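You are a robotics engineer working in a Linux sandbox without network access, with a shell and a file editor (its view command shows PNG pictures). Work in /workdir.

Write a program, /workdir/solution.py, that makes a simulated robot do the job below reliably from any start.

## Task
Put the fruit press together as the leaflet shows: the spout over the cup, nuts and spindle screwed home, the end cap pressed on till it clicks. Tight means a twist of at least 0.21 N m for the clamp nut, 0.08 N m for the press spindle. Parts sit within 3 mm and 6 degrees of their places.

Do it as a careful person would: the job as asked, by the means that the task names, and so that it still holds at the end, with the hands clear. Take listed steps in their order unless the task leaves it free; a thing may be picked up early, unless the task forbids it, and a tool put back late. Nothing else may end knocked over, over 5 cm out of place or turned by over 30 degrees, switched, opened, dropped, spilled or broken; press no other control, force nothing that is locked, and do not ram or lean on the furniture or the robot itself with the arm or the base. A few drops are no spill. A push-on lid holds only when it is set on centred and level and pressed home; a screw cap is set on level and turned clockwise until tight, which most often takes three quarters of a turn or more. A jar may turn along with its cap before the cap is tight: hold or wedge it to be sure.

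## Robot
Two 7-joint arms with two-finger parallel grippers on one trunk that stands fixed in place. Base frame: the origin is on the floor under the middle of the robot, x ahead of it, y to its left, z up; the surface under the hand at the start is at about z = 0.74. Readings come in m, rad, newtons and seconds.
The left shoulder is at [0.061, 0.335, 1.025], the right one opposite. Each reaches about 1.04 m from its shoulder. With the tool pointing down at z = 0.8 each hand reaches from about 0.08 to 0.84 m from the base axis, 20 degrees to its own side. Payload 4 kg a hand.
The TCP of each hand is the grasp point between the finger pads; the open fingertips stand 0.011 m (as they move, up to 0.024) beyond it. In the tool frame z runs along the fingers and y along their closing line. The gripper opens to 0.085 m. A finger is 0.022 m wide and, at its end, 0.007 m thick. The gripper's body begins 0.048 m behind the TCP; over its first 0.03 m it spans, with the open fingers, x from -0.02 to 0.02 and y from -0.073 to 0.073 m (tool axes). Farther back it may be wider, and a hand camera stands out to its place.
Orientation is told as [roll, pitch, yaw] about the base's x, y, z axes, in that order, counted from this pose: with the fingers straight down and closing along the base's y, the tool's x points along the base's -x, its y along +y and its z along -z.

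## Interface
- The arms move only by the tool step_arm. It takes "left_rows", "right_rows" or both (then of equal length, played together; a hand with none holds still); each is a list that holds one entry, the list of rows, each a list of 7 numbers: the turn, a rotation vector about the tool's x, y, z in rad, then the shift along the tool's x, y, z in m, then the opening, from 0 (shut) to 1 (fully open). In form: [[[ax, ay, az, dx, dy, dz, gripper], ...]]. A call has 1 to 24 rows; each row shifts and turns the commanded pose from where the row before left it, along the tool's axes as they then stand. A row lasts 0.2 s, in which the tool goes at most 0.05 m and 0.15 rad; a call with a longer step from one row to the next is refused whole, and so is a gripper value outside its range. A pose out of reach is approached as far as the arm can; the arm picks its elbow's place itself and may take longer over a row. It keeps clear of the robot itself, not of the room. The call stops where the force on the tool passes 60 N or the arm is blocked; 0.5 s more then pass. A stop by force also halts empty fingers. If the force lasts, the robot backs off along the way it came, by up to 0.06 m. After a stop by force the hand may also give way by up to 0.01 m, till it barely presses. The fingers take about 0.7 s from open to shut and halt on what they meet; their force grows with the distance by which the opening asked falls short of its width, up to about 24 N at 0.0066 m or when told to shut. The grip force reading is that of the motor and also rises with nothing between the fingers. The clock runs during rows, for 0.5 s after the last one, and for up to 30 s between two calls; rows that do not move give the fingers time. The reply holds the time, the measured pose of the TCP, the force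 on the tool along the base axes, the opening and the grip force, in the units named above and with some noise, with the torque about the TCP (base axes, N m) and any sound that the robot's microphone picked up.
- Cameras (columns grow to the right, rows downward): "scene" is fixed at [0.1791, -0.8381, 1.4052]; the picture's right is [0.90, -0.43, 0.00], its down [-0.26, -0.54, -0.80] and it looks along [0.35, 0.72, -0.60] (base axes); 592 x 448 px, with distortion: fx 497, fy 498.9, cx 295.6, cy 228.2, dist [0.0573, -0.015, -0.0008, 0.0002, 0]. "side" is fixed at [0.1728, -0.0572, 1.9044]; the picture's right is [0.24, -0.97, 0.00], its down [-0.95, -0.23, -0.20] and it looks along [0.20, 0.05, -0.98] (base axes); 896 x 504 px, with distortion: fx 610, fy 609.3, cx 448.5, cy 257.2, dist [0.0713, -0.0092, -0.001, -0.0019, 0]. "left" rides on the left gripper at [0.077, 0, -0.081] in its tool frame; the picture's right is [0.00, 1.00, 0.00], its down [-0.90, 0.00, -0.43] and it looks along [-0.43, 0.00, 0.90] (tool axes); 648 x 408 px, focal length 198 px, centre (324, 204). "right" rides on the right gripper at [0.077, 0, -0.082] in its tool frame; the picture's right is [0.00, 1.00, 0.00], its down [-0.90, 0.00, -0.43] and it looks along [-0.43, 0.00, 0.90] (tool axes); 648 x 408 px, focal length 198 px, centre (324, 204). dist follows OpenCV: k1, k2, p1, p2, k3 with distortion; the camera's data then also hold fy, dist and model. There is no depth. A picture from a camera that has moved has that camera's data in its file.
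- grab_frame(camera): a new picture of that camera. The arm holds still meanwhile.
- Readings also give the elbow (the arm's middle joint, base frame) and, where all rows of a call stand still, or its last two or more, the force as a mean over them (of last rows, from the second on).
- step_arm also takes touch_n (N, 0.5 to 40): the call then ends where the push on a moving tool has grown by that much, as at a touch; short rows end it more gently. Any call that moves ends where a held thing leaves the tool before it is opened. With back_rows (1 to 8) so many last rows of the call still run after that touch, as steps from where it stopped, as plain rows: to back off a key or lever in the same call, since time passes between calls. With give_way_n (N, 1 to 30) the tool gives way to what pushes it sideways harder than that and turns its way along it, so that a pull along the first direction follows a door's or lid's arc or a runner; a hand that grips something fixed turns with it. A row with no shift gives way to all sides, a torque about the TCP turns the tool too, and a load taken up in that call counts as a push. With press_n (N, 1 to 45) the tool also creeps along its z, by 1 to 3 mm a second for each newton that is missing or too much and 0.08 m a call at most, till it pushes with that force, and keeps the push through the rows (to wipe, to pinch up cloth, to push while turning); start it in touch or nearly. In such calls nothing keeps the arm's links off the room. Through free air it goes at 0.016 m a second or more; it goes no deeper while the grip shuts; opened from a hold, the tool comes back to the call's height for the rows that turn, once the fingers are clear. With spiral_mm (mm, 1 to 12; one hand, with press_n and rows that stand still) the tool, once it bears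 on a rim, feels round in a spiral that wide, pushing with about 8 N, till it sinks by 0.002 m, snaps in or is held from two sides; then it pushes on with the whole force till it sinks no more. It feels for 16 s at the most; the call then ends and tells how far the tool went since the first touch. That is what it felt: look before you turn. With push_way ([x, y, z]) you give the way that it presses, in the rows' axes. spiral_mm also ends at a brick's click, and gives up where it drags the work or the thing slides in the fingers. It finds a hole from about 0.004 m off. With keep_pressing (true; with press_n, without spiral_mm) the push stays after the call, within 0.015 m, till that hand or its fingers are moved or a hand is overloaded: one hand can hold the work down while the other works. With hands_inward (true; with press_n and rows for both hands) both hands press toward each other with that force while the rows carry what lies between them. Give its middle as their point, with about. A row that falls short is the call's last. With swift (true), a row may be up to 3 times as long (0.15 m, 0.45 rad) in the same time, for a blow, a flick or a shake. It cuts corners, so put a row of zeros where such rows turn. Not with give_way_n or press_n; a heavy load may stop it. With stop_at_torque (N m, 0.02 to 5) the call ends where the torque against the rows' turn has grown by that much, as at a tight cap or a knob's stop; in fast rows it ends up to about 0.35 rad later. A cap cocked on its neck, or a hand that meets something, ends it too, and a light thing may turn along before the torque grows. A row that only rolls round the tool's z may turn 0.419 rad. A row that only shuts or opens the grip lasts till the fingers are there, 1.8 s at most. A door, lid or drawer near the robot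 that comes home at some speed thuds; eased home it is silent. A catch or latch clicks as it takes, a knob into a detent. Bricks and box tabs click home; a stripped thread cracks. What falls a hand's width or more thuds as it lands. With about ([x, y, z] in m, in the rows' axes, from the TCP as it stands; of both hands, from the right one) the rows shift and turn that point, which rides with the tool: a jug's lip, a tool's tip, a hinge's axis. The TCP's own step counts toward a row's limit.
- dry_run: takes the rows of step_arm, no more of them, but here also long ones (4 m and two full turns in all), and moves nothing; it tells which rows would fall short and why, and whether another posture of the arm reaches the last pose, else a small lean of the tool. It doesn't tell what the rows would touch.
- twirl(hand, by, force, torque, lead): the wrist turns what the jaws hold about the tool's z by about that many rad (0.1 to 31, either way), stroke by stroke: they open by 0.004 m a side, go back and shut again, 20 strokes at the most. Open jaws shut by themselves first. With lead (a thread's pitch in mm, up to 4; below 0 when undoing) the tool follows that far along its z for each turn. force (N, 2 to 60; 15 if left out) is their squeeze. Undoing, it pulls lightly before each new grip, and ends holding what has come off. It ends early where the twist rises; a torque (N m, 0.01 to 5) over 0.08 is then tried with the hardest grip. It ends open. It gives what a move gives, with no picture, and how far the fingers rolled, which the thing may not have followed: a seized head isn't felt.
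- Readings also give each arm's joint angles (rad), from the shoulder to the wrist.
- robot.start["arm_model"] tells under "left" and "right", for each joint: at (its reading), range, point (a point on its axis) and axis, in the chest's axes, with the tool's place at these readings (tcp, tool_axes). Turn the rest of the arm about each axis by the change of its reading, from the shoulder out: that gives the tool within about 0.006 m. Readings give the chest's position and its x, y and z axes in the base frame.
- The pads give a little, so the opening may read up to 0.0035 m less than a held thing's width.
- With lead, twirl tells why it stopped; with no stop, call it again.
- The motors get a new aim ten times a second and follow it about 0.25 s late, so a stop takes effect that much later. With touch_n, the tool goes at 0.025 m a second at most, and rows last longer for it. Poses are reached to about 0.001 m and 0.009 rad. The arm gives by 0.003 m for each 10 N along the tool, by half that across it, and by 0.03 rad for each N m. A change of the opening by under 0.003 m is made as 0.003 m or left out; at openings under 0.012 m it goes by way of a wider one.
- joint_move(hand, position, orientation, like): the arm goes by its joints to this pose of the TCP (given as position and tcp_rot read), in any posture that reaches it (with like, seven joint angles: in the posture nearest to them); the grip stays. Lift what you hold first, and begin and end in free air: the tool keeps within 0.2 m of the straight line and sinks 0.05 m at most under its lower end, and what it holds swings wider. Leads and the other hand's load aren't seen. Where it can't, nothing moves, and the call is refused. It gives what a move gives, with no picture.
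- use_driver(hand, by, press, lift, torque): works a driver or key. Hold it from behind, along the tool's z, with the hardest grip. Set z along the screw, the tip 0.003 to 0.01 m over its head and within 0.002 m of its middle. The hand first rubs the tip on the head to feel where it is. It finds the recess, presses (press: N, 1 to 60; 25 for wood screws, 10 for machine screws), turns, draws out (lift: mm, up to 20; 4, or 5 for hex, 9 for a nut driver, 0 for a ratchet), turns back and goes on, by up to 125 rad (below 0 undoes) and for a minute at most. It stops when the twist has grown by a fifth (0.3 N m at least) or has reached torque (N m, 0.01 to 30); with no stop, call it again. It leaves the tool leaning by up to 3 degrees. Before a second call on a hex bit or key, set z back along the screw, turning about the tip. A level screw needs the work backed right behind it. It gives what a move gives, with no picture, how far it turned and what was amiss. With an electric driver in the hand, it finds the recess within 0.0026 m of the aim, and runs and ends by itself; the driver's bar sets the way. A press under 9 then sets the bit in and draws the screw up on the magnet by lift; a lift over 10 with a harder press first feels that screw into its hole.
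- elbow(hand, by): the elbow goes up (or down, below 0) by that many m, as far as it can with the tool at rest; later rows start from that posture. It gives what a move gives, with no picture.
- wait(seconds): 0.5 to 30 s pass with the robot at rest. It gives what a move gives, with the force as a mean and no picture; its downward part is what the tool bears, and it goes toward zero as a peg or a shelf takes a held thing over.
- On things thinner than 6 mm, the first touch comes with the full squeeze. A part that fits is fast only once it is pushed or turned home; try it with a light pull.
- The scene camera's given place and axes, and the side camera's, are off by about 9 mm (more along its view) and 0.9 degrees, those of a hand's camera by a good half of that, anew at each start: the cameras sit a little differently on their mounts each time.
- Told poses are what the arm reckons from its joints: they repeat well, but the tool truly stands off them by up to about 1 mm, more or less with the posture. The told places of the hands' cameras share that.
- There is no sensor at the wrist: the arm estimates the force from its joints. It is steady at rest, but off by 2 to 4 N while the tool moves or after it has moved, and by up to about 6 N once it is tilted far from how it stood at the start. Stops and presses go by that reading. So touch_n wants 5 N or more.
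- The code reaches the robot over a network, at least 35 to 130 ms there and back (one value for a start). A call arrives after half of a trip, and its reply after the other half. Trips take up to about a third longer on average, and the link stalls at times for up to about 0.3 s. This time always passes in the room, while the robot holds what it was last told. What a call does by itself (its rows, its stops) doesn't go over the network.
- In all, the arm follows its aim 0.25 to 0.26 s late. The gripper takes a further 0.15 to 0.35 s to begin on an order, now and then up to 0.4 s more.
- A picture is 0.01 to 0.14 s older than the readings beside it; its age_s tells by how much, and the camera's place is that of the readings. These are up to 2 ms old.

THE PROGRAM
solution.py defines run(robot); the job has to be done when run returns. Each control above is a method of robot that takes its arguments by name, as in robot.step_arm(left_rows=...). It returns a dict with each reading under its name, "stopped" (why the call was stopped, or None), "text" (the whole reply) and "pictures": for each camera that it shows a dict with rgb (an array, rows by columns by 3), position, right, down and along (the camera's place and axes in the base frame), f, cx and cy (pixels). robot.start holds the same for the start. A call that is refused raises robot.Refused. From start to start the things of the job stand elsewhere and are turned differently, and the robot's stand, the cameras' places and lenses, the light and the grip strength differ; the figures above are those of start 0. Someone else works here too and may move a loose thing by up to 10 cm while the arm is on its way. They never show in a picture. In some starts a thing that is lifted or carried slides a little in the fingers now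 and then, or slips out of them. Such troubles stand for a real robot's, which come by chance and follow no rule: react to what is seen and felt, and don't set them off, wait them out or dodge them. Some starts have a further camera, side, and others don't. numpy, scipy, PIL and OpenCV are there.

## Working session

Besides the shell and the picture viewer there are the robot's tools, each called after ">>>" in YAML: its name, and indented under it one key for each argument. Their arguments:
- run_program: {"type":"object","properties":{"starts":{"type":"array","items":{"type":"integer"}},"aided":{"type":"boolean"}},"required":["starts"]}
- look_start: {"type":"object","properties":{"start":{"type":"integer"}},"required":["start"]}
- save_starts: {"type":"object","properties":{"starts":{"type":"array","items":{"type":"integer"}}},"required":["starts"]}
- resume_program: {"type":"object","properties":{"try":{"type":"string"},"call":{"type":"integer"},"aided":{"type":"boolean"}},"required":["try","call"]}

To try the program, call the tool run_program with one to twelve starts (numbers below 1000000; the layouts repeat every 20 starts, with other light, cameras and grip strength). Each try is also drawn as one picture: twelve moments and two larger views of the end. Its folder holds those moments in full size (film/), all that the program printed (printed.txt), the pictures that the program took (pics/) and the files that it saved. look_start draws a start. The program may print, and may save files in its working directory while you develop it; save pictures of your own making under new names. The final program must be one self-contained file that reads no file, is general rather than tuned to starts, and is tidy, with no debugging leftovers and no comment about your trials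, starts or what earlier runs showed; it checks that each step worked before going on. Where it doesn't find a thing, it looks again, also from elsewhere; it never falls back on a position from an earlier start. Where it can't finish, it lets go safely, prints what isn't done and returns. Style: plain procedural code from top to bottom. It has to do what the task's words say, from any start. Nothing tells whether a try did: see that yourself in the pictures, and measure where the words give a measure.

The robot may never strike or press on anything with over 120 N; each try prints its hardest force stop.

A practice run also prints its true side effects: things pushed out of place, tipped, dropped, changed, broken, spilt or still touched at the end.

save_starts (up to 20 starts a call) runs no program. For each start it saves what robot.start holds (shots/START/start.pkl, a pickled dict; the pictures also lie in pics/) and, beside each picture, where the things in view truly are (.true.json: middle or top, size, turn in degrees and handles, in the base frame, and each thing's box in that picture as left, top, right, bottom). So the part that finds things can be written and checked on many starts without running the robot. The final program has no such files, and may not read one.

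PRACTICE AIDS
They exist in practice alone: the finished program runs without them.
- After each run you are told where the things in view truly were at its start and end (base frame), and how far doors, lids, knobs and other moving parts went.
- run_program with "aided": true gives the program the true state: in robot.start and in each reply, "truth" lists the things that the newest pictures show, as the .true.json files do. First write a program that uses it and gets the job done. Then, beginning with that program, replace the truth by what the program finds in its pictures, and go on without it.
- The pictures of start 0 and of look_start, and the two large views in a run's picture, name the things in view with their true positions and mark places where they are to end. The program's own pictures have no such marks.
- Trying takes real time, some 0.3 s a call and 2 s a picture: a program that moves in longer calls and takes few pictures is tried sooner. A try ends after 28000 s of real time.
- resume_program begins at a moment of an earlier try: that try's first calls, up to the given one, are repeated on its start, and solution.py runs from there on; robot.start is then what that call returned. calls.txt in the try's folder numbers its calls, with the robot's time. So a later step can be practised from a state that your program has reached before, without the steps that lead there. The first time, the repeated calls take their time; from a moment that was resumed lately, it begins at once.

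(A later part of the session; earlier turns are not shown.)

```bash
cd /workdir && cat src/20_pictures.py src/30_calibrate.py src/40_shapes.py
```

```text
# ---------------------------------------------------------------- pictures

def hand_boxes(width):
    """The hand as boxes in the tool frame: least and greatest x, y and z. The first two are the pads."""
    inner, tip = width / 2 / MM, tip_reach(width) / MM
    half = [(-11, inner, tip - 37, 11, inner + 7.5, tip),
            (-11, inner, tip - 37, 11, inner + 13, tip - 6),
            (-11, inner, tip - 37, 11, inner + 17, tip - 11),
            (-14, inner, tip - 55, 14, inner + 22, tip - 17),
            (-19, inner, tip - 70, 19, inner + 31, tip - 42),
            (-14, inner, tip - 70, 14, 46 + 0.65 * inner, tip - 52),
            (-20, 0, -110, 20, 67 + inner / 6, tip - 62)]
    boxes = [b for x0, y0, z0, x1, y1, z1 in half for b in ((x0, y0, z0, x1, y1, z1), (x0, -y1, z0, x1, -y0, z1))]
    boxes += [(-20, -45, -110, 20, 45, -46), (-40, -45, -160, 40, 45, -76), (30, -26, -130, 104, 26, -74),
              (-56, -19, -160, -30, 19, -80), (-49, -30, -370, 49, 30, -140), (-30, -49, -370, 30, 49, -140)]
    return np.array(boxes).reshape(-1, 2, 3) * MM


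def corners_of(boxes):
    return np.where(np.indices((2, 2, 2)).reshape(3, 8).T, boxes[..., 1:, :], boxes[..., :1, :])


def seat_camera(view, seat):
    view.c = view.p + view.R @ (CAMERA_PLACE + seat[:3])
    view.C = view.R @ turn(seat[3:]) @ CAMERA_AXES


def project(view, points):
    d = (points - view.c) @ view.C
    return d[..., :2] / np.maximum(d[..., 2:], 1e-3) * view.f + view.centre


def rays(view, pixels):
    flat = (pixels - view.centre) / view.f
    return unit(np.concatenate([flat, np.ones_like(flat[..., :1])], -1) @ view.C.T)


def sample(image, pixels):
    """The image between its pixels; pixels is a 2-D array of (column, row) pairs."""
    return cv2.remap(image, pixels.astype(np.float32), None, cv2.INTER_LINEAR)


def edge_field(tone, valid, blur=0.7):
    """Edges of light and of hue as doubled-angle vectors, up to 1 long on the crest of a clear edge."""
    light = tone.mean(2, keepdims=True)
    total = 0
    for image, width in ((tone, blur), ((tone - light) / (light + 0.3), 1.3 * blur)):
        soft = cv2.GaussianBlur(image, (0, 0), width)
        gx, gy = cv2.Scharr(soft, -1, 1, 0) / 32, cv2.Scharr(soft, -1, 0, 1) / 32
        field = np.dstack([np.sum(gx * gx - gy * gy, 2), np.sum(2 * gx * gy, 2)])
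        power = np.hypot(field[..., 0], field[..., 1])
        grain = 6 * np.percentile(power[valid], 35) + 3e-5
        total = total + field / (cv2.dilate(power, np.ones((3, 3))) + grain)[..., None]
    return total / np.maximum(1.3, np.hypot(total[..., :1], total[..., 1:]))


def tone_of(view):
    """The picture with its brightness and colour cast taken out."""
    return np.sqrt(view.rgb / view.white)


def make_view(hand, picture, position, width):
    axes = np.stack([picture["right"], picture["down"], picture["along"]], 1) @ CAMERA_AXES.T
    view = Record(hand=hand, rgb=picture["rgb"], p=np.array(position), R=Rotation.from_matrix(axes).as_matrix(),
                  f=picture["f"], centre=np.array([picture["cx"], picture["cy"]]) - 0.5, width=width, blockers=[])
    seat_camera(view, S.seat[hand])
    view.clear = np.zeros(view.rgb.shape[:2], np.uint8)
    view.clear[3:-3, 3:-3] = 1
    for box in hand_boxes(width)[:15]:
        outline = project(view, view.p + corners_of(box) @ view.R.T).round().astype(np.int32)
        cv2.fillConvexPoly(view.clear, cv2.convexHull(outline), 0)
    view.clear = cv2.erode(view.clear, np.ones((5, 5)))
    view.white = np.maximum(np.percentile(view.rgb[view.clear > 0], 80, axis=0), 1).astype(np.float32)
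    view.edges = edge_field(tone_of(view), view.clear > 0)
    return view


def snap(hand):
    picture = command("grab_frame", camera=hand)["pictures"][hand]
    return make_view(hand, picture, S.reading[hand + "_position"], jaw_width(hand))


def shown(view, points):
    """Which of these points lie in the picture and not behind the hand."""
    u, v = np.moveaxis(project(view, points).round().clip(0, [647, 407]).astype(int), -1, 0)
    return (view.clear[v, u] > 0) & ((points - view.c) @ view.C[:, 2] > 0.02)


def doubled(direction):
    x, y = direction[..., 0], direction[..., 1]
    return np.stack([x * x - y * y, 2 * x * y], -1)


def picture_normals(view, points, along):
    """Where these edge points show in the picture, and the direction across each edge there."""
    at = project(view, points)
    return at, unit(project(view, points + 0.0001 * along) - at) @ np.array([[0, 1], [-1, 0]])


def path_points(path, spacing):
    """Points spread along a chain of straight lines, and the direction of the line at each."""
    points, along = [], []
    for a, b in zip(path, path[1:]):
        count = int(np.ceil(norm(b - a) / spacing))
        points += [a + (b - a) * (i + 0.5) / count for i in range(count)]
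        along += [unit(b - a)] * count
    return np.array(points), np.array(along)


# ---------------------------------------------------------------- calibration

def from_above(view):
    """The picture as a camera in the same place would take it looking straight down, x down and y to the right."""
    middle = np.round(PLAN_FOCUS * 0.4 * view.C[:2, 2]) - PLAN_SIZE / 2
    slopes = (np.stack(np.mgrid[:PLAN_SIZE, :PLAN_SIZE], -1) + middle) / PLAN_FOCUS
    points = view.c + 0.3 * np.dstack([slopes, -np.ones(slopes.shape[:2])])
    pixels = project(view, points).astype(np.float32)
    return Record(tone=cv2.remap(tone_of(view), pixels, None, cv2.INTER_CUBIC), valid=shown(view, points),
                  pixels=pixels, slopes=slopes)


def features(view):
    plan = from_above(view)
    grey = (plan.tone.mean(2) ** 2 * 190).clip(0, 255).astype(np.uint8)
    sift = cv2.SIFT_create(1500, contrastThreshold=0.02, enable_precise_upscale=True)
    keys, codes = sift.detectAndCompute(grey, cv2.erode(plan.valid.astype(np.uint8), np.ones((9, 9))))
    return sample(plan.pixels, np.array([[key.pt for key in keys] + [(0, 0)]]))[0, :-1], codes


def matches(views):
    found, pairs = [features(view) for view in views], []
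    for i, j in zip(*np.triu_indices(len(views), 1)):
        if norm(views[i].c - views[j].c) > 0.04 and min(len(found[i][0]), len(found[j][0])) > 5:
            good = [a for a, b in cv2.BFMatcher().knnMatch(found[i][1], found[j][1], k=2)
                    if a.distance < 0.7 * b.distance]
            if len(good) > 5:
                pairs.append((views[i], views[j], found[i][0][[a.queryIdx for a in good]],
                              found[j][0][[a.trainIdx for a in good]]))
    return pairs


def ray_misses(a, b, in_a, in_b):
    """By how many pixels the rays of matched features miss each other."""
    stride = unit(b.c - a.c)
    across_a, across_b = np.cross(stride, rays(a, in_a)), np.cross(stride, rays(b, in_b))
    return a.f * np.sum(across_a * rays(b, in_b), 1) / np.hypot(norm(across_a), norm(across_b))


def find_pads(views):
    """A corner of each finger pad, in space and in the picture, from pictures with the same opening."""
    view = views[0]
    edges = edge_field(sum(map(tone_of, views)) / len(views), view.clear > 0)
    corners, pixels = [], []
    for side in (1, -1):
        path = np.array([(8.7, 7.5, 0), (8.7, 0, 0), (-10.5, 0.3, 0), (-11, 0.3, -20)]) * MM
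        path = (path + [0, view.width / 2, tip_reach(view.width)]) * [1, side, 1]
        at, across = picture_normals(view, *path_points(view.p + path @ view.R.T, 1.2 * MM))
        shift = np.zeros(2)
        for step in (0.7, 0.05):
            shifts = shift + step * np.stack(np.mgrid[-45:46, -45:46], -1).reshape(-1, 2)
            shift = shifts[np.sum(sample(edges, at + shifts[:, None]) * doubled(across), (1, 2)).argmax()]
        corners.append(view.p + view.R @ path[1])
        pixels.append(project(view, corners[-1]) + shift)
    return np.array(corners), np.array(pixels)


def calibrate(hand, views, pairs):
    """Find how the camera sits on the hand, from features seen from several places and from the finger pads."""
    def misses(seat, corners, pixels):
        for view in views:
            seat_camera(view, seat)
        one, other = project(views[0], corners) - pixels
        near = np.tile(np.append(one + other, one - other) / 4, 200)
        return np.concatenate([ray_misses(*pair) for pair in pairs] + [near, seat * 20])

    for scale in (5, 1.5, 0.4):
        S.seat[hand] = least_squares(misses, S.seat[hand], args=find_pads(views), loss="cauchy", f_scale=scale, x_scale=MM).x


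def triangulate(a, b, in_a, in_b):
    """The points in space that two pictures agree on."""
    ray_a, ray_b = rays(a, in_a), rays(b, in_b)
    across = np.cross(ray_a, ray_b)
    depth = np.sum(np.cross(b.c - a.c, ray_b) * across, 1) / (norm(across) ** 2 + 1e-12)
    good = (abs(ray_misses(a, b, in_a, in_b)) < 0.6) & (norm(across) > 0.15) & (depth > 0.1) & (depth < 0.7)
    return (a.c + depth[:, None] * ray_a)[good]


# ---------------------------------------------------------------- what the parts look like

def turned(*corners, at=(0, 0, 0)):
    """A round body from the (radius, height) corners of its section, listed anticlockwise."""
    section = np.array(corners, float)
    solid = np.zeros((int(section[:, 1].max() * 4) + 6, int(section[:, 0].max() * 4) + 6), np.uint8)
    cv2.fillPoly(solid, [(section * 4 + [0, 1]).astype(np.int32)], 1)
    return Record(section=section, solid=cv2.erode(solid, np.ones((5, 5))) > 0, at=np.array(at, float))


def block(low, high):
    return Record(section=None, low=np.array(low, float), high=np.array(high, float), at=np.zeros(3))


def buried(shape, points):
    """Which of these points, in millimetres in the part's frame, lie well inside it."""
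    found = np.zeros(points.shape[:-1], bool)
    for body in shape.bodies:
        p = points - body.at
        if body.section is None:
            found |= np.all((p > body.low + 0.5) & (p < body.high - 0.5), -1)
        else:
            rows, columns = body.solid.shape
            found |= body.solid[(p[..., 2] * 4 + 1).clip(0, rows - 1).astype(int),
                                (np.hypot(p[..., 0], p[..., 1]) * 4).clip(0, columns - 1).astype(int)]
    return found


def ring_points(body, radius, height, count):
    """Points round a circle on this body, and the way the circle runs at each."""
    angle = np.arange(count) * 2 * PI / count
    return heading(angle) * radius + UP * height + body.at, heading(angle + PI / 2)


def shape_of(*bodies):
    """Collect the sharp edges of these bodies, their rounded flanks and a cloud of points on their skin."""
    edges, flanks, skin = [], [np.zeros((0, 7))], []
    for body in bodies:
        if body.section is None:
            (x0, y0, z0), (x1, y1, z1) = body.low + body.at, body.high + body.at
            for z in (z0, z1):
                edges.append(path_points(np.array([(x0, y0, z), (x1, y0, z), (x1, y1, z), (x0, y1, z), (x0, y0, z)]), 6))
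            skin.append(np.stack(np.meshgrid(np.linspace(x0, x1, int(x1 - x0) // 4 + 2),
                                             np.linspace(y0, y1, int(y1 - y0) // 4 + 2), [z0, z1]), -1).reshape(-1, 3))
            continue
        for a, b in zip(body.section, np.roll(body.section, -1, 0)):
            if a[0] > 0 and (len(body.section) > 2 or a[0] < b[0]):
                edges.append(ring_points(body, *a, 6 * int(np.clip(a[0] / 3 + 0.5, 1, 10))))
            spots = np.vstack([a, path_points([a, b], 3)[0]])
            skin += [ring_points(body, r, h, int(r * 1.6) + 1)[0] for r, h in spots]
            if b[1] - a[1] > 3 and a[0] > 0:
                flanks.append([(*body.at, r, h, *unit(b - a)) for r, h in spots[1:]])
    shape = Record(bodies=bodies, points=np.vstack([e[0] for e in edges]), along=np.vstack([e[1] for e in edges]),
                   flanks=np.vstack(flanks), skin=np.vstack(skin) * MM)
    shape.radius, shape.height = norm(shape.skin[:, :2]).max(), shape.skin[:, 2].max()
    shape.topples_at = np.arctan2(norm(shape.skin[shape.skin[:, 2] < MM, :2]).max(), shape.skin[:, 2].mean())
    return shape


def outline(shape, eye):
    """The edge points that an eye sees, and the way the edge runs at each; all in the part's frame."""
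    eye = eye / MM
    centre, (radius, height, outward, upward) = shape.flanks[:, :3], shape.flanks[:, 3:].T
    to_eye = eye - centre
    cosine = (radius + outward / upward * (to_eye[:, 2] - height)) / (norm(to_eye[:, :2]) + 1e-6)
    points, along = [shape.points], [shape.along]
    for side in (1, -1):
        way = heading(np.arctan2(to_eye[:, 1], to_eye[:, 0]) + side * np.arccos(cosine.clip(-1, 1)))
        points.append((centre + way * radius[:, None] + UP * height[:, None])[abs(cosine) < 1])
        along.append((way * outward[:, None] + UP * upward[:, None])[abs(cosine) < 1])
    points, along = np.vstack(points), np.vstack(along)
    sight = unit(eye - points)
    steps = np.cumsum(np.linspace(0.8, 2.4, 20 + int(shape.radius / MM + shape.height / MM / 2)))
    seen = ~buried(shape, points[:, None] + steps[:, None] * sight[:, None]).any(1)
    seen &= norm(np.cross(sight, along)) > 0.25
    return points[seen] * MM, along[seen]


def post(x):
    return turned((0, 15), (14.8, 15), (11.2, 95), (4, 95), (4, 194), (3, 195), (0, 195), at=(x, 0, 0))


def hole(radius, height, x=0):
    return turned((radius, height), (radius + 0.01, height), at=(x, 0, 0))


def tube(radius, height):
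    return turned((6, 0), (radius, 0), (radius, height), (6, height), (4.4, height - 1.6), (4.4, 1.6))


SHAPES = {
    "board": shape_of(block((-139.4, -139.4, 0), (139.4, 139.4, 10))),
    "base": shape_of(block((-104.6, -124.6, 0), (104.6, 64.6, 13)), post(82), post(-82),
                     turned((0, 15), (40, 15), (40, 53), (37.5, 55), (0, 55)),
                     turned((23.5, 15), (28, 15), (25.7, 18), at=(0, -93, 0))),
    "cup": shape_of(turned((0, 0), (22, 0), (26, 36), (23.4, 36), (19.5, 4), (0, 4))),
    "tray": shape_of(turned((41, 0), (46, 0), (46, 8), (56, 8), (56, 28), (53, 28), (53, 12), (0, 12), (0, 7), (41, 7)),
                     block((-11, -84, 8.5), (11, -54, 20.5))),
    "basket": shape_of(turned((39.25, 0), (42, 0), (42, 55), (39.25, 55))),
    "strainer": shape_of(turned((0, 0), (38, 0), (38, 4.3), (7, 4.3), (7, 18), (4.75, 20), (0, 20))),
    "plunger": shape_of(turned((0, 0), (37.5, 0), (37.5, 8), (13, 8), (13, 68.5), (11, 70), (0, 70))),
    "sleeve": shape_of(tube(11, 60)),
    "yoke": shape_of(block((-98, -17, 0), (98, 17, 15.3)), hole(4.3, 16, -82), hole(7.3, 16), hole(4.3, 16, 82)),
    "washer": shape_of(tube(12, 8)),
    "nut": shape_of(turned((3.9, 0), (9, 0), (9, 6), (15.5, 6), (15.5, 18.6), (3.9, 19))),
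    "spindle": shape_of(turned((0, 0), (4.5, 0), (4.5, 12), (6, 12), (6, 35), (14, 35), (14, 51), (5.7, 51),
                               (5.7, 63), (3, 63), (3, 73), (0, 73))),
    "wheel": shape_of(turned((0, 0), (27.7, 0), (27.7, 11.7), (0, 11.7)), hole(6, 12)),
    "cap": shape_of(turned((0, 0), (9, 0), (9, 13.4), (5, 18), (0, 18))),
    "stand": shape_of(turned((7.25, 0), (18, 0), (18, 36), (7.25, 36))),
    "peg": shape_of(turned((0, 0), (3.5, 0), (3.5, 12), (0, 12))),
}

KEYED = ("board", "base", "yoke", "tray")  # all other things are round, so their turn doesn't matter
# The tilts, in degrees, at which a round thing may come to rest after a fall.
TUMBLES = {"cup": (84, 180), "basket": (90,), "plunger": (112,), "sleeve": (90,), "washer": (90,),
           "nut": (43, 90, 180), "spindle": (75, 90), "cap": (90,)}

FIXTURES = [("stand", (39, -25, 10)), ("peg", (39, 45, 10)), ("peg", (39, 105, 10))]  # on the board for the small parts

# In the order of search: the least score, the least and greatest lightness, and the ranges of warmth and greenness.
LOOKS = {
    "board": (0.25, 0.6, 1.0, (0.15, 0.5), (-0.05, 0.1)),
    "base": (0.35, 0.3, 0.8, (-0.5, 0.1), (0.1, 0.5)),
    "yoke": (0.45, 0.3, 0.8, (-0.5, 0.1), (0.1, 0.5)),
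    "wheel": (0.40, 0.3, 0.8, (0.4, 2.0), (-0.8, -0.15)),
    "plunger": (0.38, 0.8, 1.3, (-0.12, 0.18), (-0.06, 0.06)),
    "strainer": (0.34, 0.6, 1.1, (-0.15, 0.12), (-0.07, 0.05)),
    "basket": (0.35, 0.35, 1.0, (-0.15, 0.55), (-0.08, 0.1)),
    "tray": (0.22, 0.45, 1.1, (-0.15, 0.2), (-0.07, 0.07)),
    "cup": (0.38, 0.55, 1.0, (-0.02, 0.32), (-0.05, 0.1)),
    "washer": (0.25, 0.3, 1.1, (0.24, 1.5), (0.04, 0.4)),
    "nut": (0.26, 0.0, 0.63, (-0.15, 0.45), (-0.08, 0.1)),
    "cap": (0.33, 0.0, 0.58, (-0.15, 1.0), (-0.08, 0.22)),
    "sleeve": (0.34, 0.45, 1.1, (-0.15, 0.55), (-0.06, 0.1)),
    "spindle": (0.20, 0.45, 1.1, (-0.15, 0.33), (-0.06, 0.08)),
}


# ---------------------------------------------------------------- fitting a part to pictures

def part_at(kind, p, axes):
    return Record(kind=kind, shape=SHAPES[kind], p=np.array(p, float), R=np.array(axes), score=0.0)


def middle_of(part):
    return part.p + part.R[:, 2] * part.shape.height / 2


def skin_of(part):
    return part.p + part.shape.skin @ part.R.T


def tilt_of(part):
    return np.arccos(np.clip(part.R[2, 2], -1, 1))


def on_side(part):
    return abs(tilt_of(part) - PI / 2) < 0.5


def carried(frame, part):
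    """Where a part is in the room, given its place in the frame of a tool or of another part."""
    return part_at(part.kind, frame.p + frame.R @ part.p, frame.R @ part.R)


def relative(frame, part):
    return part_at(part.kind, (part.p - frame.p) @ frame.R, frame.R.T @ part.R)


def hides(part, eye, points):
    """Which of these points the part hides from the eye."""
    points, eye = (points - part.p) @ part.R, (eye - part.p) @ part.R
    sight, shape = unit(eye - points), part.shape
    box = np.array([[-shape.radius, -shape.radius, 0], [shape.radius, shape.radius, shape.height]])
    ends = (box[:, None] - points) / np.where(abs(sight) < 1e-6, 1e-6, sight)
    first, last = ends.min(0).max(1).clip(MM), ends.max(0).min(1)
    found = last > first
    steps = np.linspace(first[found], last[found], 12 + int(shape.height / MM / 1.5), axis=1)
    found[found] = buried(shape, (points[found, None] + steps[..., None] * sight[found, None]) / MM).any(1)
    return found


def edges_in(view, part, blockers=()):
    """The part's edge points that show in this picture, and the way the edge runs at each."""
    points, along = outline(part.shape, (view.c - part.p) @ part.R)
    points, along = part.p + points @ part.R.T, along @ part.R.T
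    seen = shown(view, points)
    for other in (*view.blockers, *blockers):
        seen[seen] = ~hides(other, view.c, points[seen])
    return points[seen], along[seen]


def fit(part, views, free, reach=3 * MM, edges_of=edges_in):
    """Move a copy of the part till its edges lie on those in the pictures, and score the match from 0 to 1.

    free gives the freedom of shift along and turn about each axis: 0 holds it, 1 leaves it loose."""
    part, notches = part_at(part.kind, part.p, part.R), np.linspace(-3, 3, 31)
    loose = np.array(free) * np.repeat([0.01, 0.3], 3)
    for blur in (reach, reach / 3):
        middle, rates, offsets, strengths = middle_of(part), [], [], []
        for view in views:
            points, along = edges_of(view, part)
            if len(points) > 5:
                at, across = picture_normals(view, points, along)
                rate = np.sum((project(view, points[:, None] + 0.0001 * np.eye(3)) - at[:, None])
                              * across[:, None], 2) / 0.0001
                offset = np.maximum(blur * norm(rate), 0.9)[:, None] * notches
                found = sample(view.edges, at[:, None] + offset[..., None] * across[:, None])
                rates.append(np.hstack([rate, np.cross(points - middle, rate)]) * loose)
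                offsets.append(offset)
                strengths.append(np.sum(found * doubled(across)[:, None], 2))
        if not rates:
            return part
        rates, offsets, strengths = np.vstack(rates), np.vstack(offsets), np.vstack(strengths)
        pull, step = strengths.clip(0) ** 2, np.zeros(6)
        for share in np.linspace(1, 0.3, 10):
            width = np.maximum(share * offsets[:, -1:] / 3, 0.7)
            weights = pull * np.exp(-0.5 * ((offsets - (rates @ step)[:, None]) / width) ** 2)
            aim = np.sum(weights * offsets, 1) / (weights.sum(1) + 1e-9)
            trust = weights.max(1)[:, None]
            step = np.linalg.solve(rates.T @ (trust * rates) + 3 * np.eye(6), (trust * rates).T @ aim)
        moved = turn(step[3:] * loose[3:])
        part.p, part.R = middle + step[:3] * loose[:3] + moved @ (part.p - middle), moved @ part.R
    nearby = np.exp(-0.5 * ((offsets - (rates @ step)[:, None]) / 0.5) ** 2) + 1e-9
    part.score = np.sum(np.sum(nearby * strengths, 1) / nearby.sum(1)) / (len(rates) + 10)
    return part
```

```bash
cd /workdir && cat src/50_search.py; cat tools/b.sh tools/l.sh tools/ed.py; ls tools
```

```text
# ---------------------------------------------------------------- searching the table

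def survey_stack(views, low, high):
    """For each height over this patch of table, the edges and the colours that the pictures agree on."""
    size = np.ceil((np.array(high) - low) / CELL).astype(int)
    edges, tones = ([np.zeros((*size, 3), np.float32) for _ in range(count)] for count in (LAYERS, LAYERS // 3))
    for view in views:
        plan = from_above(view)
        weight = plan.valid / (1 + np.sum(plan.slopes ** 2, 2)) ** 3 / (view.c[2] - S.table) ** 2
        weight = weight[..., None].astype(np.float32)
        fields = np.dstack([edge_field(plan.tone, plan.valid, 0.9) * weight, weight]), plan.tone * weight
        for k in range(LAYERS):
            drop = view.c[2] - S.table - k * LAYER
            if drop < 0.05:
                break
            scale, corner = CELL / drop * PLAN_FOCUS, ((low - view.c[:2]) / drop - plan.slopes[0, 0]) * PLAN_FOCUS
            warp = np.array([[scale, 0, corner[1]], [0, scale, corner[0]]])
            for layers, field in zip((edges, tones), fields):
                if k < len(layers):
                    layers[k] += cv2.warpAffine(field, warp, size[::-1], flags=cv2.INTER_LINEAR | cv2.WARP_INVERSE_MAP)
    stack = Record(low=np.array(low), edges=[], odd=[], greyer=[], ground=tones[0] / (edges[0][..., 2:] + 1e-6))
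    while edges:
        *sums, weight = cv2.split(edges.pop(0))
        stack.edges.append([total / (weight + 0.5) for total in sums])
        if tones:
            tone = tones.pop(0) / (weight[..., None] + 1e-6)
            ground = cv2.medianBlur((tone * 200).clip(0, 255).astype(np.uint8), 45) / np.float32(200)
            change = ground - tone
            stack.odd.append(np.minimum(1, 2 * norm(change) + 6 * abs(change[..., 0] - change[..., 2])))
            stack.greyer.append(np.clip(2 * change.mean(2) + 4 * (hues(ground)[1] - hues(tone)[1]), 0, 1))
    return stack


def hues(tone):
    """The lightness, warmth and greenness of these colours."""
    red, green, blue = np.moveaxis(tone, -1, 0)
    light = (red + green + blue) / 3 + 1e-4
    return light, (red - blue) / light, (green - (red + blue) / 2) / light


def astray(kind):
    """Whether a thing of this kind has been dropped, moved or set down, so that it may lie anyhow."""
    return bool(S.lost) and S.lost.kind == kind


def tumbles(kind, count):
    """The axes of a thing in each way that it may rest after a fall, pointing in so many directions."""
    return [turn(np.radians(tilt) * heading(2 * PI * k / count))
            for tilt in TUMBLES.get(kind, ()) for k in range(count if tilt < 180 else 1)]


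def rests(kind, lying):
    """The ways a thing can rest on the table or a board: on its side, or else upright or leaning on a board's edge."""
    shape, floors = SHAPES[kind], (0, BOARD_THICKNESS) + (PLATE_THICKNESS,) * astray(kind)
    if lying:
        ways = [(turn(PI / 2 * heading(a)), floor) for a in np.arange(40) * PI / 20 for floor in floors]
    elif kind == "board":
        ways = [(spin(yaw), 0) for yaw in np.arange(75) * PI / 150]
    elif kind == "base":
        ways = [(spin(yaw), 0) for yaw in np.arange(100) * PI / 50]
    elif kind == "yoke":
        ways = [(spin(yaw), floor) for yaw in np.arange(72) * PI / 72 for floor in floors]
    else:
        tilts = np.arcsin((BOARD_THICKNESS / shape.radius / np.array([1.1, 1.8])).clip(0, 0.8))
        ways = [(axes, floor) for axes in [np.eye(3)] + tumbles(kind, 16) * astray(kind) for floor in floors]
        ways += [(turn(tilt * heading(a)), 0) for tilt in tilts for a in np.arange(8) * PI / 4
                 if shape.height < 2 * shape.radius + MM]
    return [part_at(kind, [0, 0, S.table + floor - (shape.skin @ axes[2]).min()], axes) for axes, floor in ways]


def edge_taps(way, stack):
    """Two sets of (image, offset, weight) that add up how well edges of either direction fit a thing resting so."""
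    points, along = outline(way.shape, way.R[2])
    points, along = points @ way.R.T + way.p - UP * S.table, along @ way.R.T
    layers = np.round(points[:, 2] / LAYER).clip(0).astype(int)
    lengthwise = abs(unit(along[:, :2]) @ unit(way.R[:2, 0])) > 0.7
    for group in (lengthwise, ~lengthwise):
        keep = np.flatnonzero(group & (layers < LAYERS) & (norm(along[:, :2]) > 0.5))
        keep = keep[np.linspace(0, len(keep) - 1, min(len(keep), 24)).astype(int)]
        yield [(image, points[n], -weight / (len(keep) + 3))
               for n in keep for image, weight in zip(stack.edges[layers[n]], doubled(unit(along[n, 1::-1])))]


def blot_taps(way, stack):
    """The same for a thing on its side, whose glints drown its edges: it stands out, and the ground beside it doesn't."""
    images = stack.greyer if way.kind == "spindle" else stack.odd
    image = images[min(int((way.p[2] - S.table) / LAYER), len(images) - 1)]
    axis, across = way.R[:, 2], np.cross(UP, way.R[:, 2])
    heights = np.linspace(0.05, 0.95, 10) * way.shape.height
    radii = [norm(way.shape.skin[abs(way.shape.skin[:, 2] - h) < 2 * MM, :2]).max() for h in heights]
    for side in (1, -1):
        taps = [(image, h * axis + side * offset * across, weight / 10) for h, r in zip(heights, radii)
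                for offset, weight in ((0.6 * r, 1), (r + 5 * MM, -0.6))]
        yield taps + [(image, axis * (way.shape.height / 2 + side * (way.shape.height / 2 + 6 * MM)), -0.15)]


def guesses(kind, stack, lying, allowed, count):
    """The allowed places that look most like this thing."""
    ways, margin = rests(kind, lying), int((SHAPES[kind].radius + SHAPES[kind].height) / CELL) + 10
    rows, columns = stack.odd[0].shape
    best, which = np.zeros((rows, columns), np.float32), np.zeros((rows, columns), int)
    for n, way in enumerate(ways):
        score, centre = 1, middle_of(way) * [1, 1, 0]
        for taps in (blot_taps if lying else edge_taps)(way, stack):
            total = np.zeros((rows + 2 * margin, columns + 2 * margin), np.float32)
            for image, offset, weight in taps:
                i, j = margin - np.round((offset - centre)[:2] / CELL).astype(int)
                patch = total[i:i + rows, j:j + columns]
                cv2.scaleAdd(image, float(weight), patch, patch)
            score = score * total[margin:-margin, margin:-margin].clip(0)
        which[score > best] = n
        best = np.maximum(best, score)
    peaks = np.argwhere((best == cv2.dilate(best, np.ones((9, 9)))) & (best > 0) & allowed)
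    found = []
    for i, j in peaks[np.argsort(-best[tuple(peaks.T)])[:count]]:
        way = ways[which[i, j]]
        place = np.append(stack.low + CELL * np.array([i, j]) - middle_of(way)[:2], 0)
        found.append(part_at(kind, way.p + place, way.R))
        found[-1].score = np.sqrt(best[i, j])
    return found


def right_colour(part, views):
    """Whether the part's upper side has the lightness, warmth and greenness of its kind."""
    skin = skin_of(part)
    skin = skin[np.linspace(0, len(skin) - 1, 300).astype(int)]
    inward = skin + 1.5 * MM * unit(middle_of(part) - skin) * [1, 1, 0]
    tones = [np.zeros((0, 3))]
    for view in views:
        sight = unit(view.c - skin) * 2 * MM
        behind = buried(part.shape, (skin[:, None] + sight[:, None] * np.arange(1, 20)[:, None] - part.p) @ part.R / MM)
        tones.append(sample(tone_of(view), project(view, inward)[None])[0][shown(view, skin) & ~behind.any(1)])
    light, warm, green = hues(np.median(np.vstack(tones + [np.ones((1, 3))]), 0))
    _, darkest, lightest, warmth, greenness = LOOKS[part.kind]
    return darkest < light < lightest and warmth[0] < warm < warmth[1] and greenness[0] < green < greenness[1]


def nearest_views(views, point, count=7):
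    return sorted((v for v in views if shown(v, point)), key=lambda v: norm((v.c - point) * [1, 1, 0.7]))[:count]


def floor_under(points):
    """The height of the table, a board or the press's plate under each point."""
    height = np.full(points.shape[:-1], S.table)
    for board in S.boards:
        height[abs((points - board.p) @ board.R[:, :2]).max(-1) < BOARD_SIDE / 2] = S.table + BOARD_THICKNESS
    if S.base:
        on_plate = np.all(abs((points - S.base.p) @ S.base.R[:, :2] - PLATE_MIDDLE) < PLATE_SIDES / 2, -1)
        height[on_plate] = S.table + PLATE_THICKNESS
    return height


def turned_to(part, axes):
    """The part with these axes, its middle where it was."""
    return part_at(part.kind, middle_of(part) - axes[:, 2] * part.shape.height / 2, axes)


def grounded(part):
    """The part moved up or down till it just touches the table, a board or the plate."""
    skin = skin_of(part)
    return part_at(part.kind, part.p + UP * (floor_under(skin) - skin[:, 2]).max(), part.R)


def laid_flat(part, tilts=None):
    """The part at the nearest tilt at which it can rest, on the surface under it if that is close, and whether it is."""
    tilt = min(tilts or np.radians([0, *TUMBLES.get(part.kind, ())]), key=lambda tilt: abs(tilt - tilt_of(part)))
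    flat = turned_to(part, turn(tilt * unit(lean_of(part.R[:, 2]))) @ spin(yaw_of(part.R)))
    floor = S.table if part.kind in ("board", "base") else floor_under(middle_of(part)[None])[0]
    gap = skin_of(flat)[:, 2].min() - floor - MM * (part.kind == "spindle" and tilt == 0)
    if abs(gap) < 0.007:
        flat.p[2] -= gap
    return flat, abs(gap) < 0.007


def checked(part):
    """The part with its score cut for each millimetre, from the second on, that it would reach into a board or the table."""
    skin = skin_of(part)
    for depth in np.array([1.5, 2.5, 3.5]) * MM * (part.kind not in ("board", "base")):
        if depth and np.any(floor_under(skin[:, None] + depth * heading(np.arange(4) * PI / 2)).min(1) > skin[:, 2] + depth):
            part.score *= 0.93
    return part


def refit(part, views):
    """Fit a loose part; it is taken to rest flat unless the pictures clearly say otherwise."""
    turns = part.kind in KEYED or np.sin(tilt_of(part)) > 0.6
    loose = fit(part, views, [1, 1, 0.3, *[0.2 if on_side(part) else 1] * 2, turns])
    flat, resting = laid_flat(loose)
    flat = fit(flat, views, [1, 1, 0 if resting else 0.3, 0, 0, turns])
    return flat if checked(flat).score > 0.9 * checked(loose).score else loose


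def leanings(part):
    """The ways in which a thing that reaches over a board's edge may lean on it."""
    skin = skin_of(part)
    over = floor_under(skin) > S.table
    if part.kind in ("board", "base") or not 0 < over.mean() < 0.8:
        return []
    hinge = unit(np.cross(UP, skin[~over].mean(0) - skin[over].mean(0)))
    tilts = np.arcsin((BOARD_THICKNESS / part.shape.radius / np.array([1.1, 1.4, 2])).clip(0, 0.8))
    return [grounded(turned_to(part, turn(tilt * hinge) @ spin(yaw_of(part.R)))) for tilt in tilts]


def settle(guess, views):
    """Fit a part from a rough guess, which doesn't tell which way a spout points or which end is which."""
    if guess.kind == "tray":
        tray = fit(guess, views, [1, 1, 0.3, 1, 1, 0])
        guess = max((fit(part_at("tray", tray.p, tray.R @ spin(yaw)), views[:4], [0, 0, 0, 0, 0, 0.3], edges_of=spout_in)
                     for yaw in np.arange(30) * PI / 15), key=score_of)
    part = refit(guess, views)
    ways = [end_for_end(guess)] if on_side(guess) else leanings(part)
    if 0.3 < tilt_of(part) < 1 and part.kind not in KEYED:
        ways.append(grounded(turned_to(part, np.eye(3))))
    if astray(part.kind) and part.kind in TUMBLES and skin_of(part)[:, 2].min() < S.table + 0.03:
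        tried = [fit(grounded(turned_to(part, axes)), views[:4], [1, 1, 0.1, 0, 0, 1])
                 for axes in [np.eye(3)] + tumbles(part.kind, 10)]
        ways += sorted(tried, key=score_of)[-4:]
    return max([part] + [refit(way, views) for way in ways], key=score_of)


def end_for_end(part):
    return part_at(part.kind, 2 * middle_of(part) - part.p, part.R * [1, -1, -1])


def spout_in(view, tray):
    points, along = edges_in(view, tray)
    keep = (points - tray.p) @ tray.R[:, 1] < -0.057
    return points[keep], along[keep]


def score_of(part):
    return part.score


def footprint(part):
    return cv2.convexHull(skin_of(part)[:, :2].astype(np.float32))[:, 0]


def paint(mask, low, polygon, value):
    cv2.fillConvexPoly(mask, np.round((polygon - low) / CELL)[:, ::-1].astype(np.int32), value)


def find(kind, count, views, stack, others):
    """Up to so many things of this kind in the stack's patch of table, apart from the others."""
    allowed, found = np.zeros(stack.odd[0].shape, np.uint8), []
    paint(allowed, stack.low, S.table_top, 1)
    paint(allowed, stack.low, S.behind_leaflet, 0)
    for lying in (False, True)[:1 + (kind in TUMBLES)]:
        for other in others + found + S.fixtures[:lying or kind != "spindle"]:
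            paint(allowed, stack.low, footprint(other), 0)
        candidates = []
        for guess in guesses(kind, stack, lying, allowed > 0, count + (6 if lying else 3)):
            near = nearest_views(views, middle_of(guess))
            part = settle(guess, near)
            if right_colour(part, near):
                candidates.append(part)
        for part in sorted(candidates, key=score_of, reverse=True):
            apart = all(norm(middle_of(part) - middle_of(other)) > max(1.4 * part.shape.radius, 0.6 * part.shape.height)
                        for other in found)
            if apart and len(found) < count and part.score > LOOKS[kind][0] * (0.7 if lying else 1):
                found.append(part)
        if len(found) == count:
            break
    return found


def map_table(stack):
    """Outline the table top: the largest patch that is white, wooden or green."""
    light, warm, green = hues(stack.ground)
    top = (light > 0.84) & (abs(warm) < 0.08) | (light > 0.66) & (abs(warm - 0.33) < 0.15) | (green > 0.1)
    top = cv2.morphologyEx(top.astype(np.uint8), cv2.MORPH_OPEN, np.ones((9, 9)))
    outlines = cv2.findContours(top, cv2.RETR_EXTERNAL, cv2.CHAIN_APPROX_SIMPLE)[0]
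    S.table_top = cv2.convexHull(max(outlines, key=cv2.contourArea))[:, 0, ::-1] * CELL + stack.low


def map_leaflet(cloud):
    """The leaflet is the large sloping plane among the points that the pictures agree on."""
    cloud = cloud[(cloud[:, 2] > S.table + 0.03) & (cloud[:, 2] < S.table + 0.32)]
    trios = cloud[np.random.default_rng(0).integers(len(cloud), size=(600, 3))]
    normals = unit(np.cross(trios[:, 1] - trios[:, 0], trios[:, 2] - trios[:, 0]))
    near = abs(np.sum((cloud[:, None] - trios[:, 0]) * normals, 2)) < 4 * MM
    sheet = cloud[near[:, (near.sum(0) * (abs(normals[:, 2]) < 0.85) * (norm(normals) > 0.5)).argmax()]]
    centre = sheet.mean(0)
    normal = np.linalg.svd(sheet - centre, full_matrices=False)[2][2]
    across = unit(np.cross(UP, normal))
    slope = np.cross(normal, across)
    left, right = np.percentile((sheet - centre) @ across, [0.5, 99.5]) + [-0.017, 0.017]
    foot = (S.table - centre[2]) / slope[2]
    top = max(((sheet - centre) @ slope).max() + 0.03, foot + LEAFLET_HEIGHT)
    u, v = np.meshgrid(np.linspace(left, right, 45), np.linspace(foot, top, 32))
    S.leaflet = (centre + u[..., None] * across + v[..., None] * slope).reshape(-1, 3)
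    S.behind_leaflet = np.array([centre + u * across + v * slope for u, v in (
        (left, foot), (right, foot), (right, top + 0.3), (left, top + 0.3))])[:, :2]


def find_fixtures(views):
    """The stand and the pegs. Where the stand shows tells which board has them and how it is turned."""
    def stand_score(fixtures):
        return fit(fixtures[0], nearest_views(views, middle_of(fixtures[0])), [0.1, 0.1, 0, 0, 0, 0]).score

    return max(([part_at(kind, board.p + board.R @ spin(yaw) @ place * MM, np.eye(3)) for kind, place in FIXTURES]
                for board in S.boards for yaw in np.arange(4) * PI / 2), key=stand_score, default=[])


def find_all(views, stack, wanted, known):
    found = []
    for kind in LOOKS:
        if kind in wanted:
            found += find(kind, wanted.count(kind), views, stack, known + found)
    return found
#!/bin/bash
# b.sh [state file]: dev build
cd /workdir; cat src/*.py tools/dev.py > solution.py
[ -n "$1" ] && echo "_RESUME = '/workdir/runs/$1'" >> solution.py
python -m pyflakes solution.py 2>/dev/null | head; python -c "import ast;ast.parse(open('solution.py').read())"
#!/bin/bash
cd /workdir; tools/b.sh $2; cat tools/lab.py >> solution.py; echo "_LAB = $1" >> solution.py
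def sub(p,a,b,n=1):
    p='/workdir/src/'+[f for f in __import__('os').listdir('/workdir/src') if f.startswith(str(p))][0]
    s=open(p).read(); assert s.count(a)>=1,(p,a); assert n==0 or s.count(a)==n,(p,a,s.count(a)); open(p,'w').write(s.replace(a,b))
def between(p,a,b,new):
    p='/workdir/src/'+[f for f in __import__('os').listdir('/workdir/src') if f.startswith(str(p))][0]
    s=open(p).read(); i=s.index(a); j=s.index(b,i) if b else len(s); open(p,'w').write(s[:i]+new+s[j:])
b.sh
ba.py
brief.py
dev.py
ed.py
exp.py
explore_lib.py
fk.py
geo.py
l.sh
lab.py
lg.sh
lib.py
m.py
sheet.py
show.py
```

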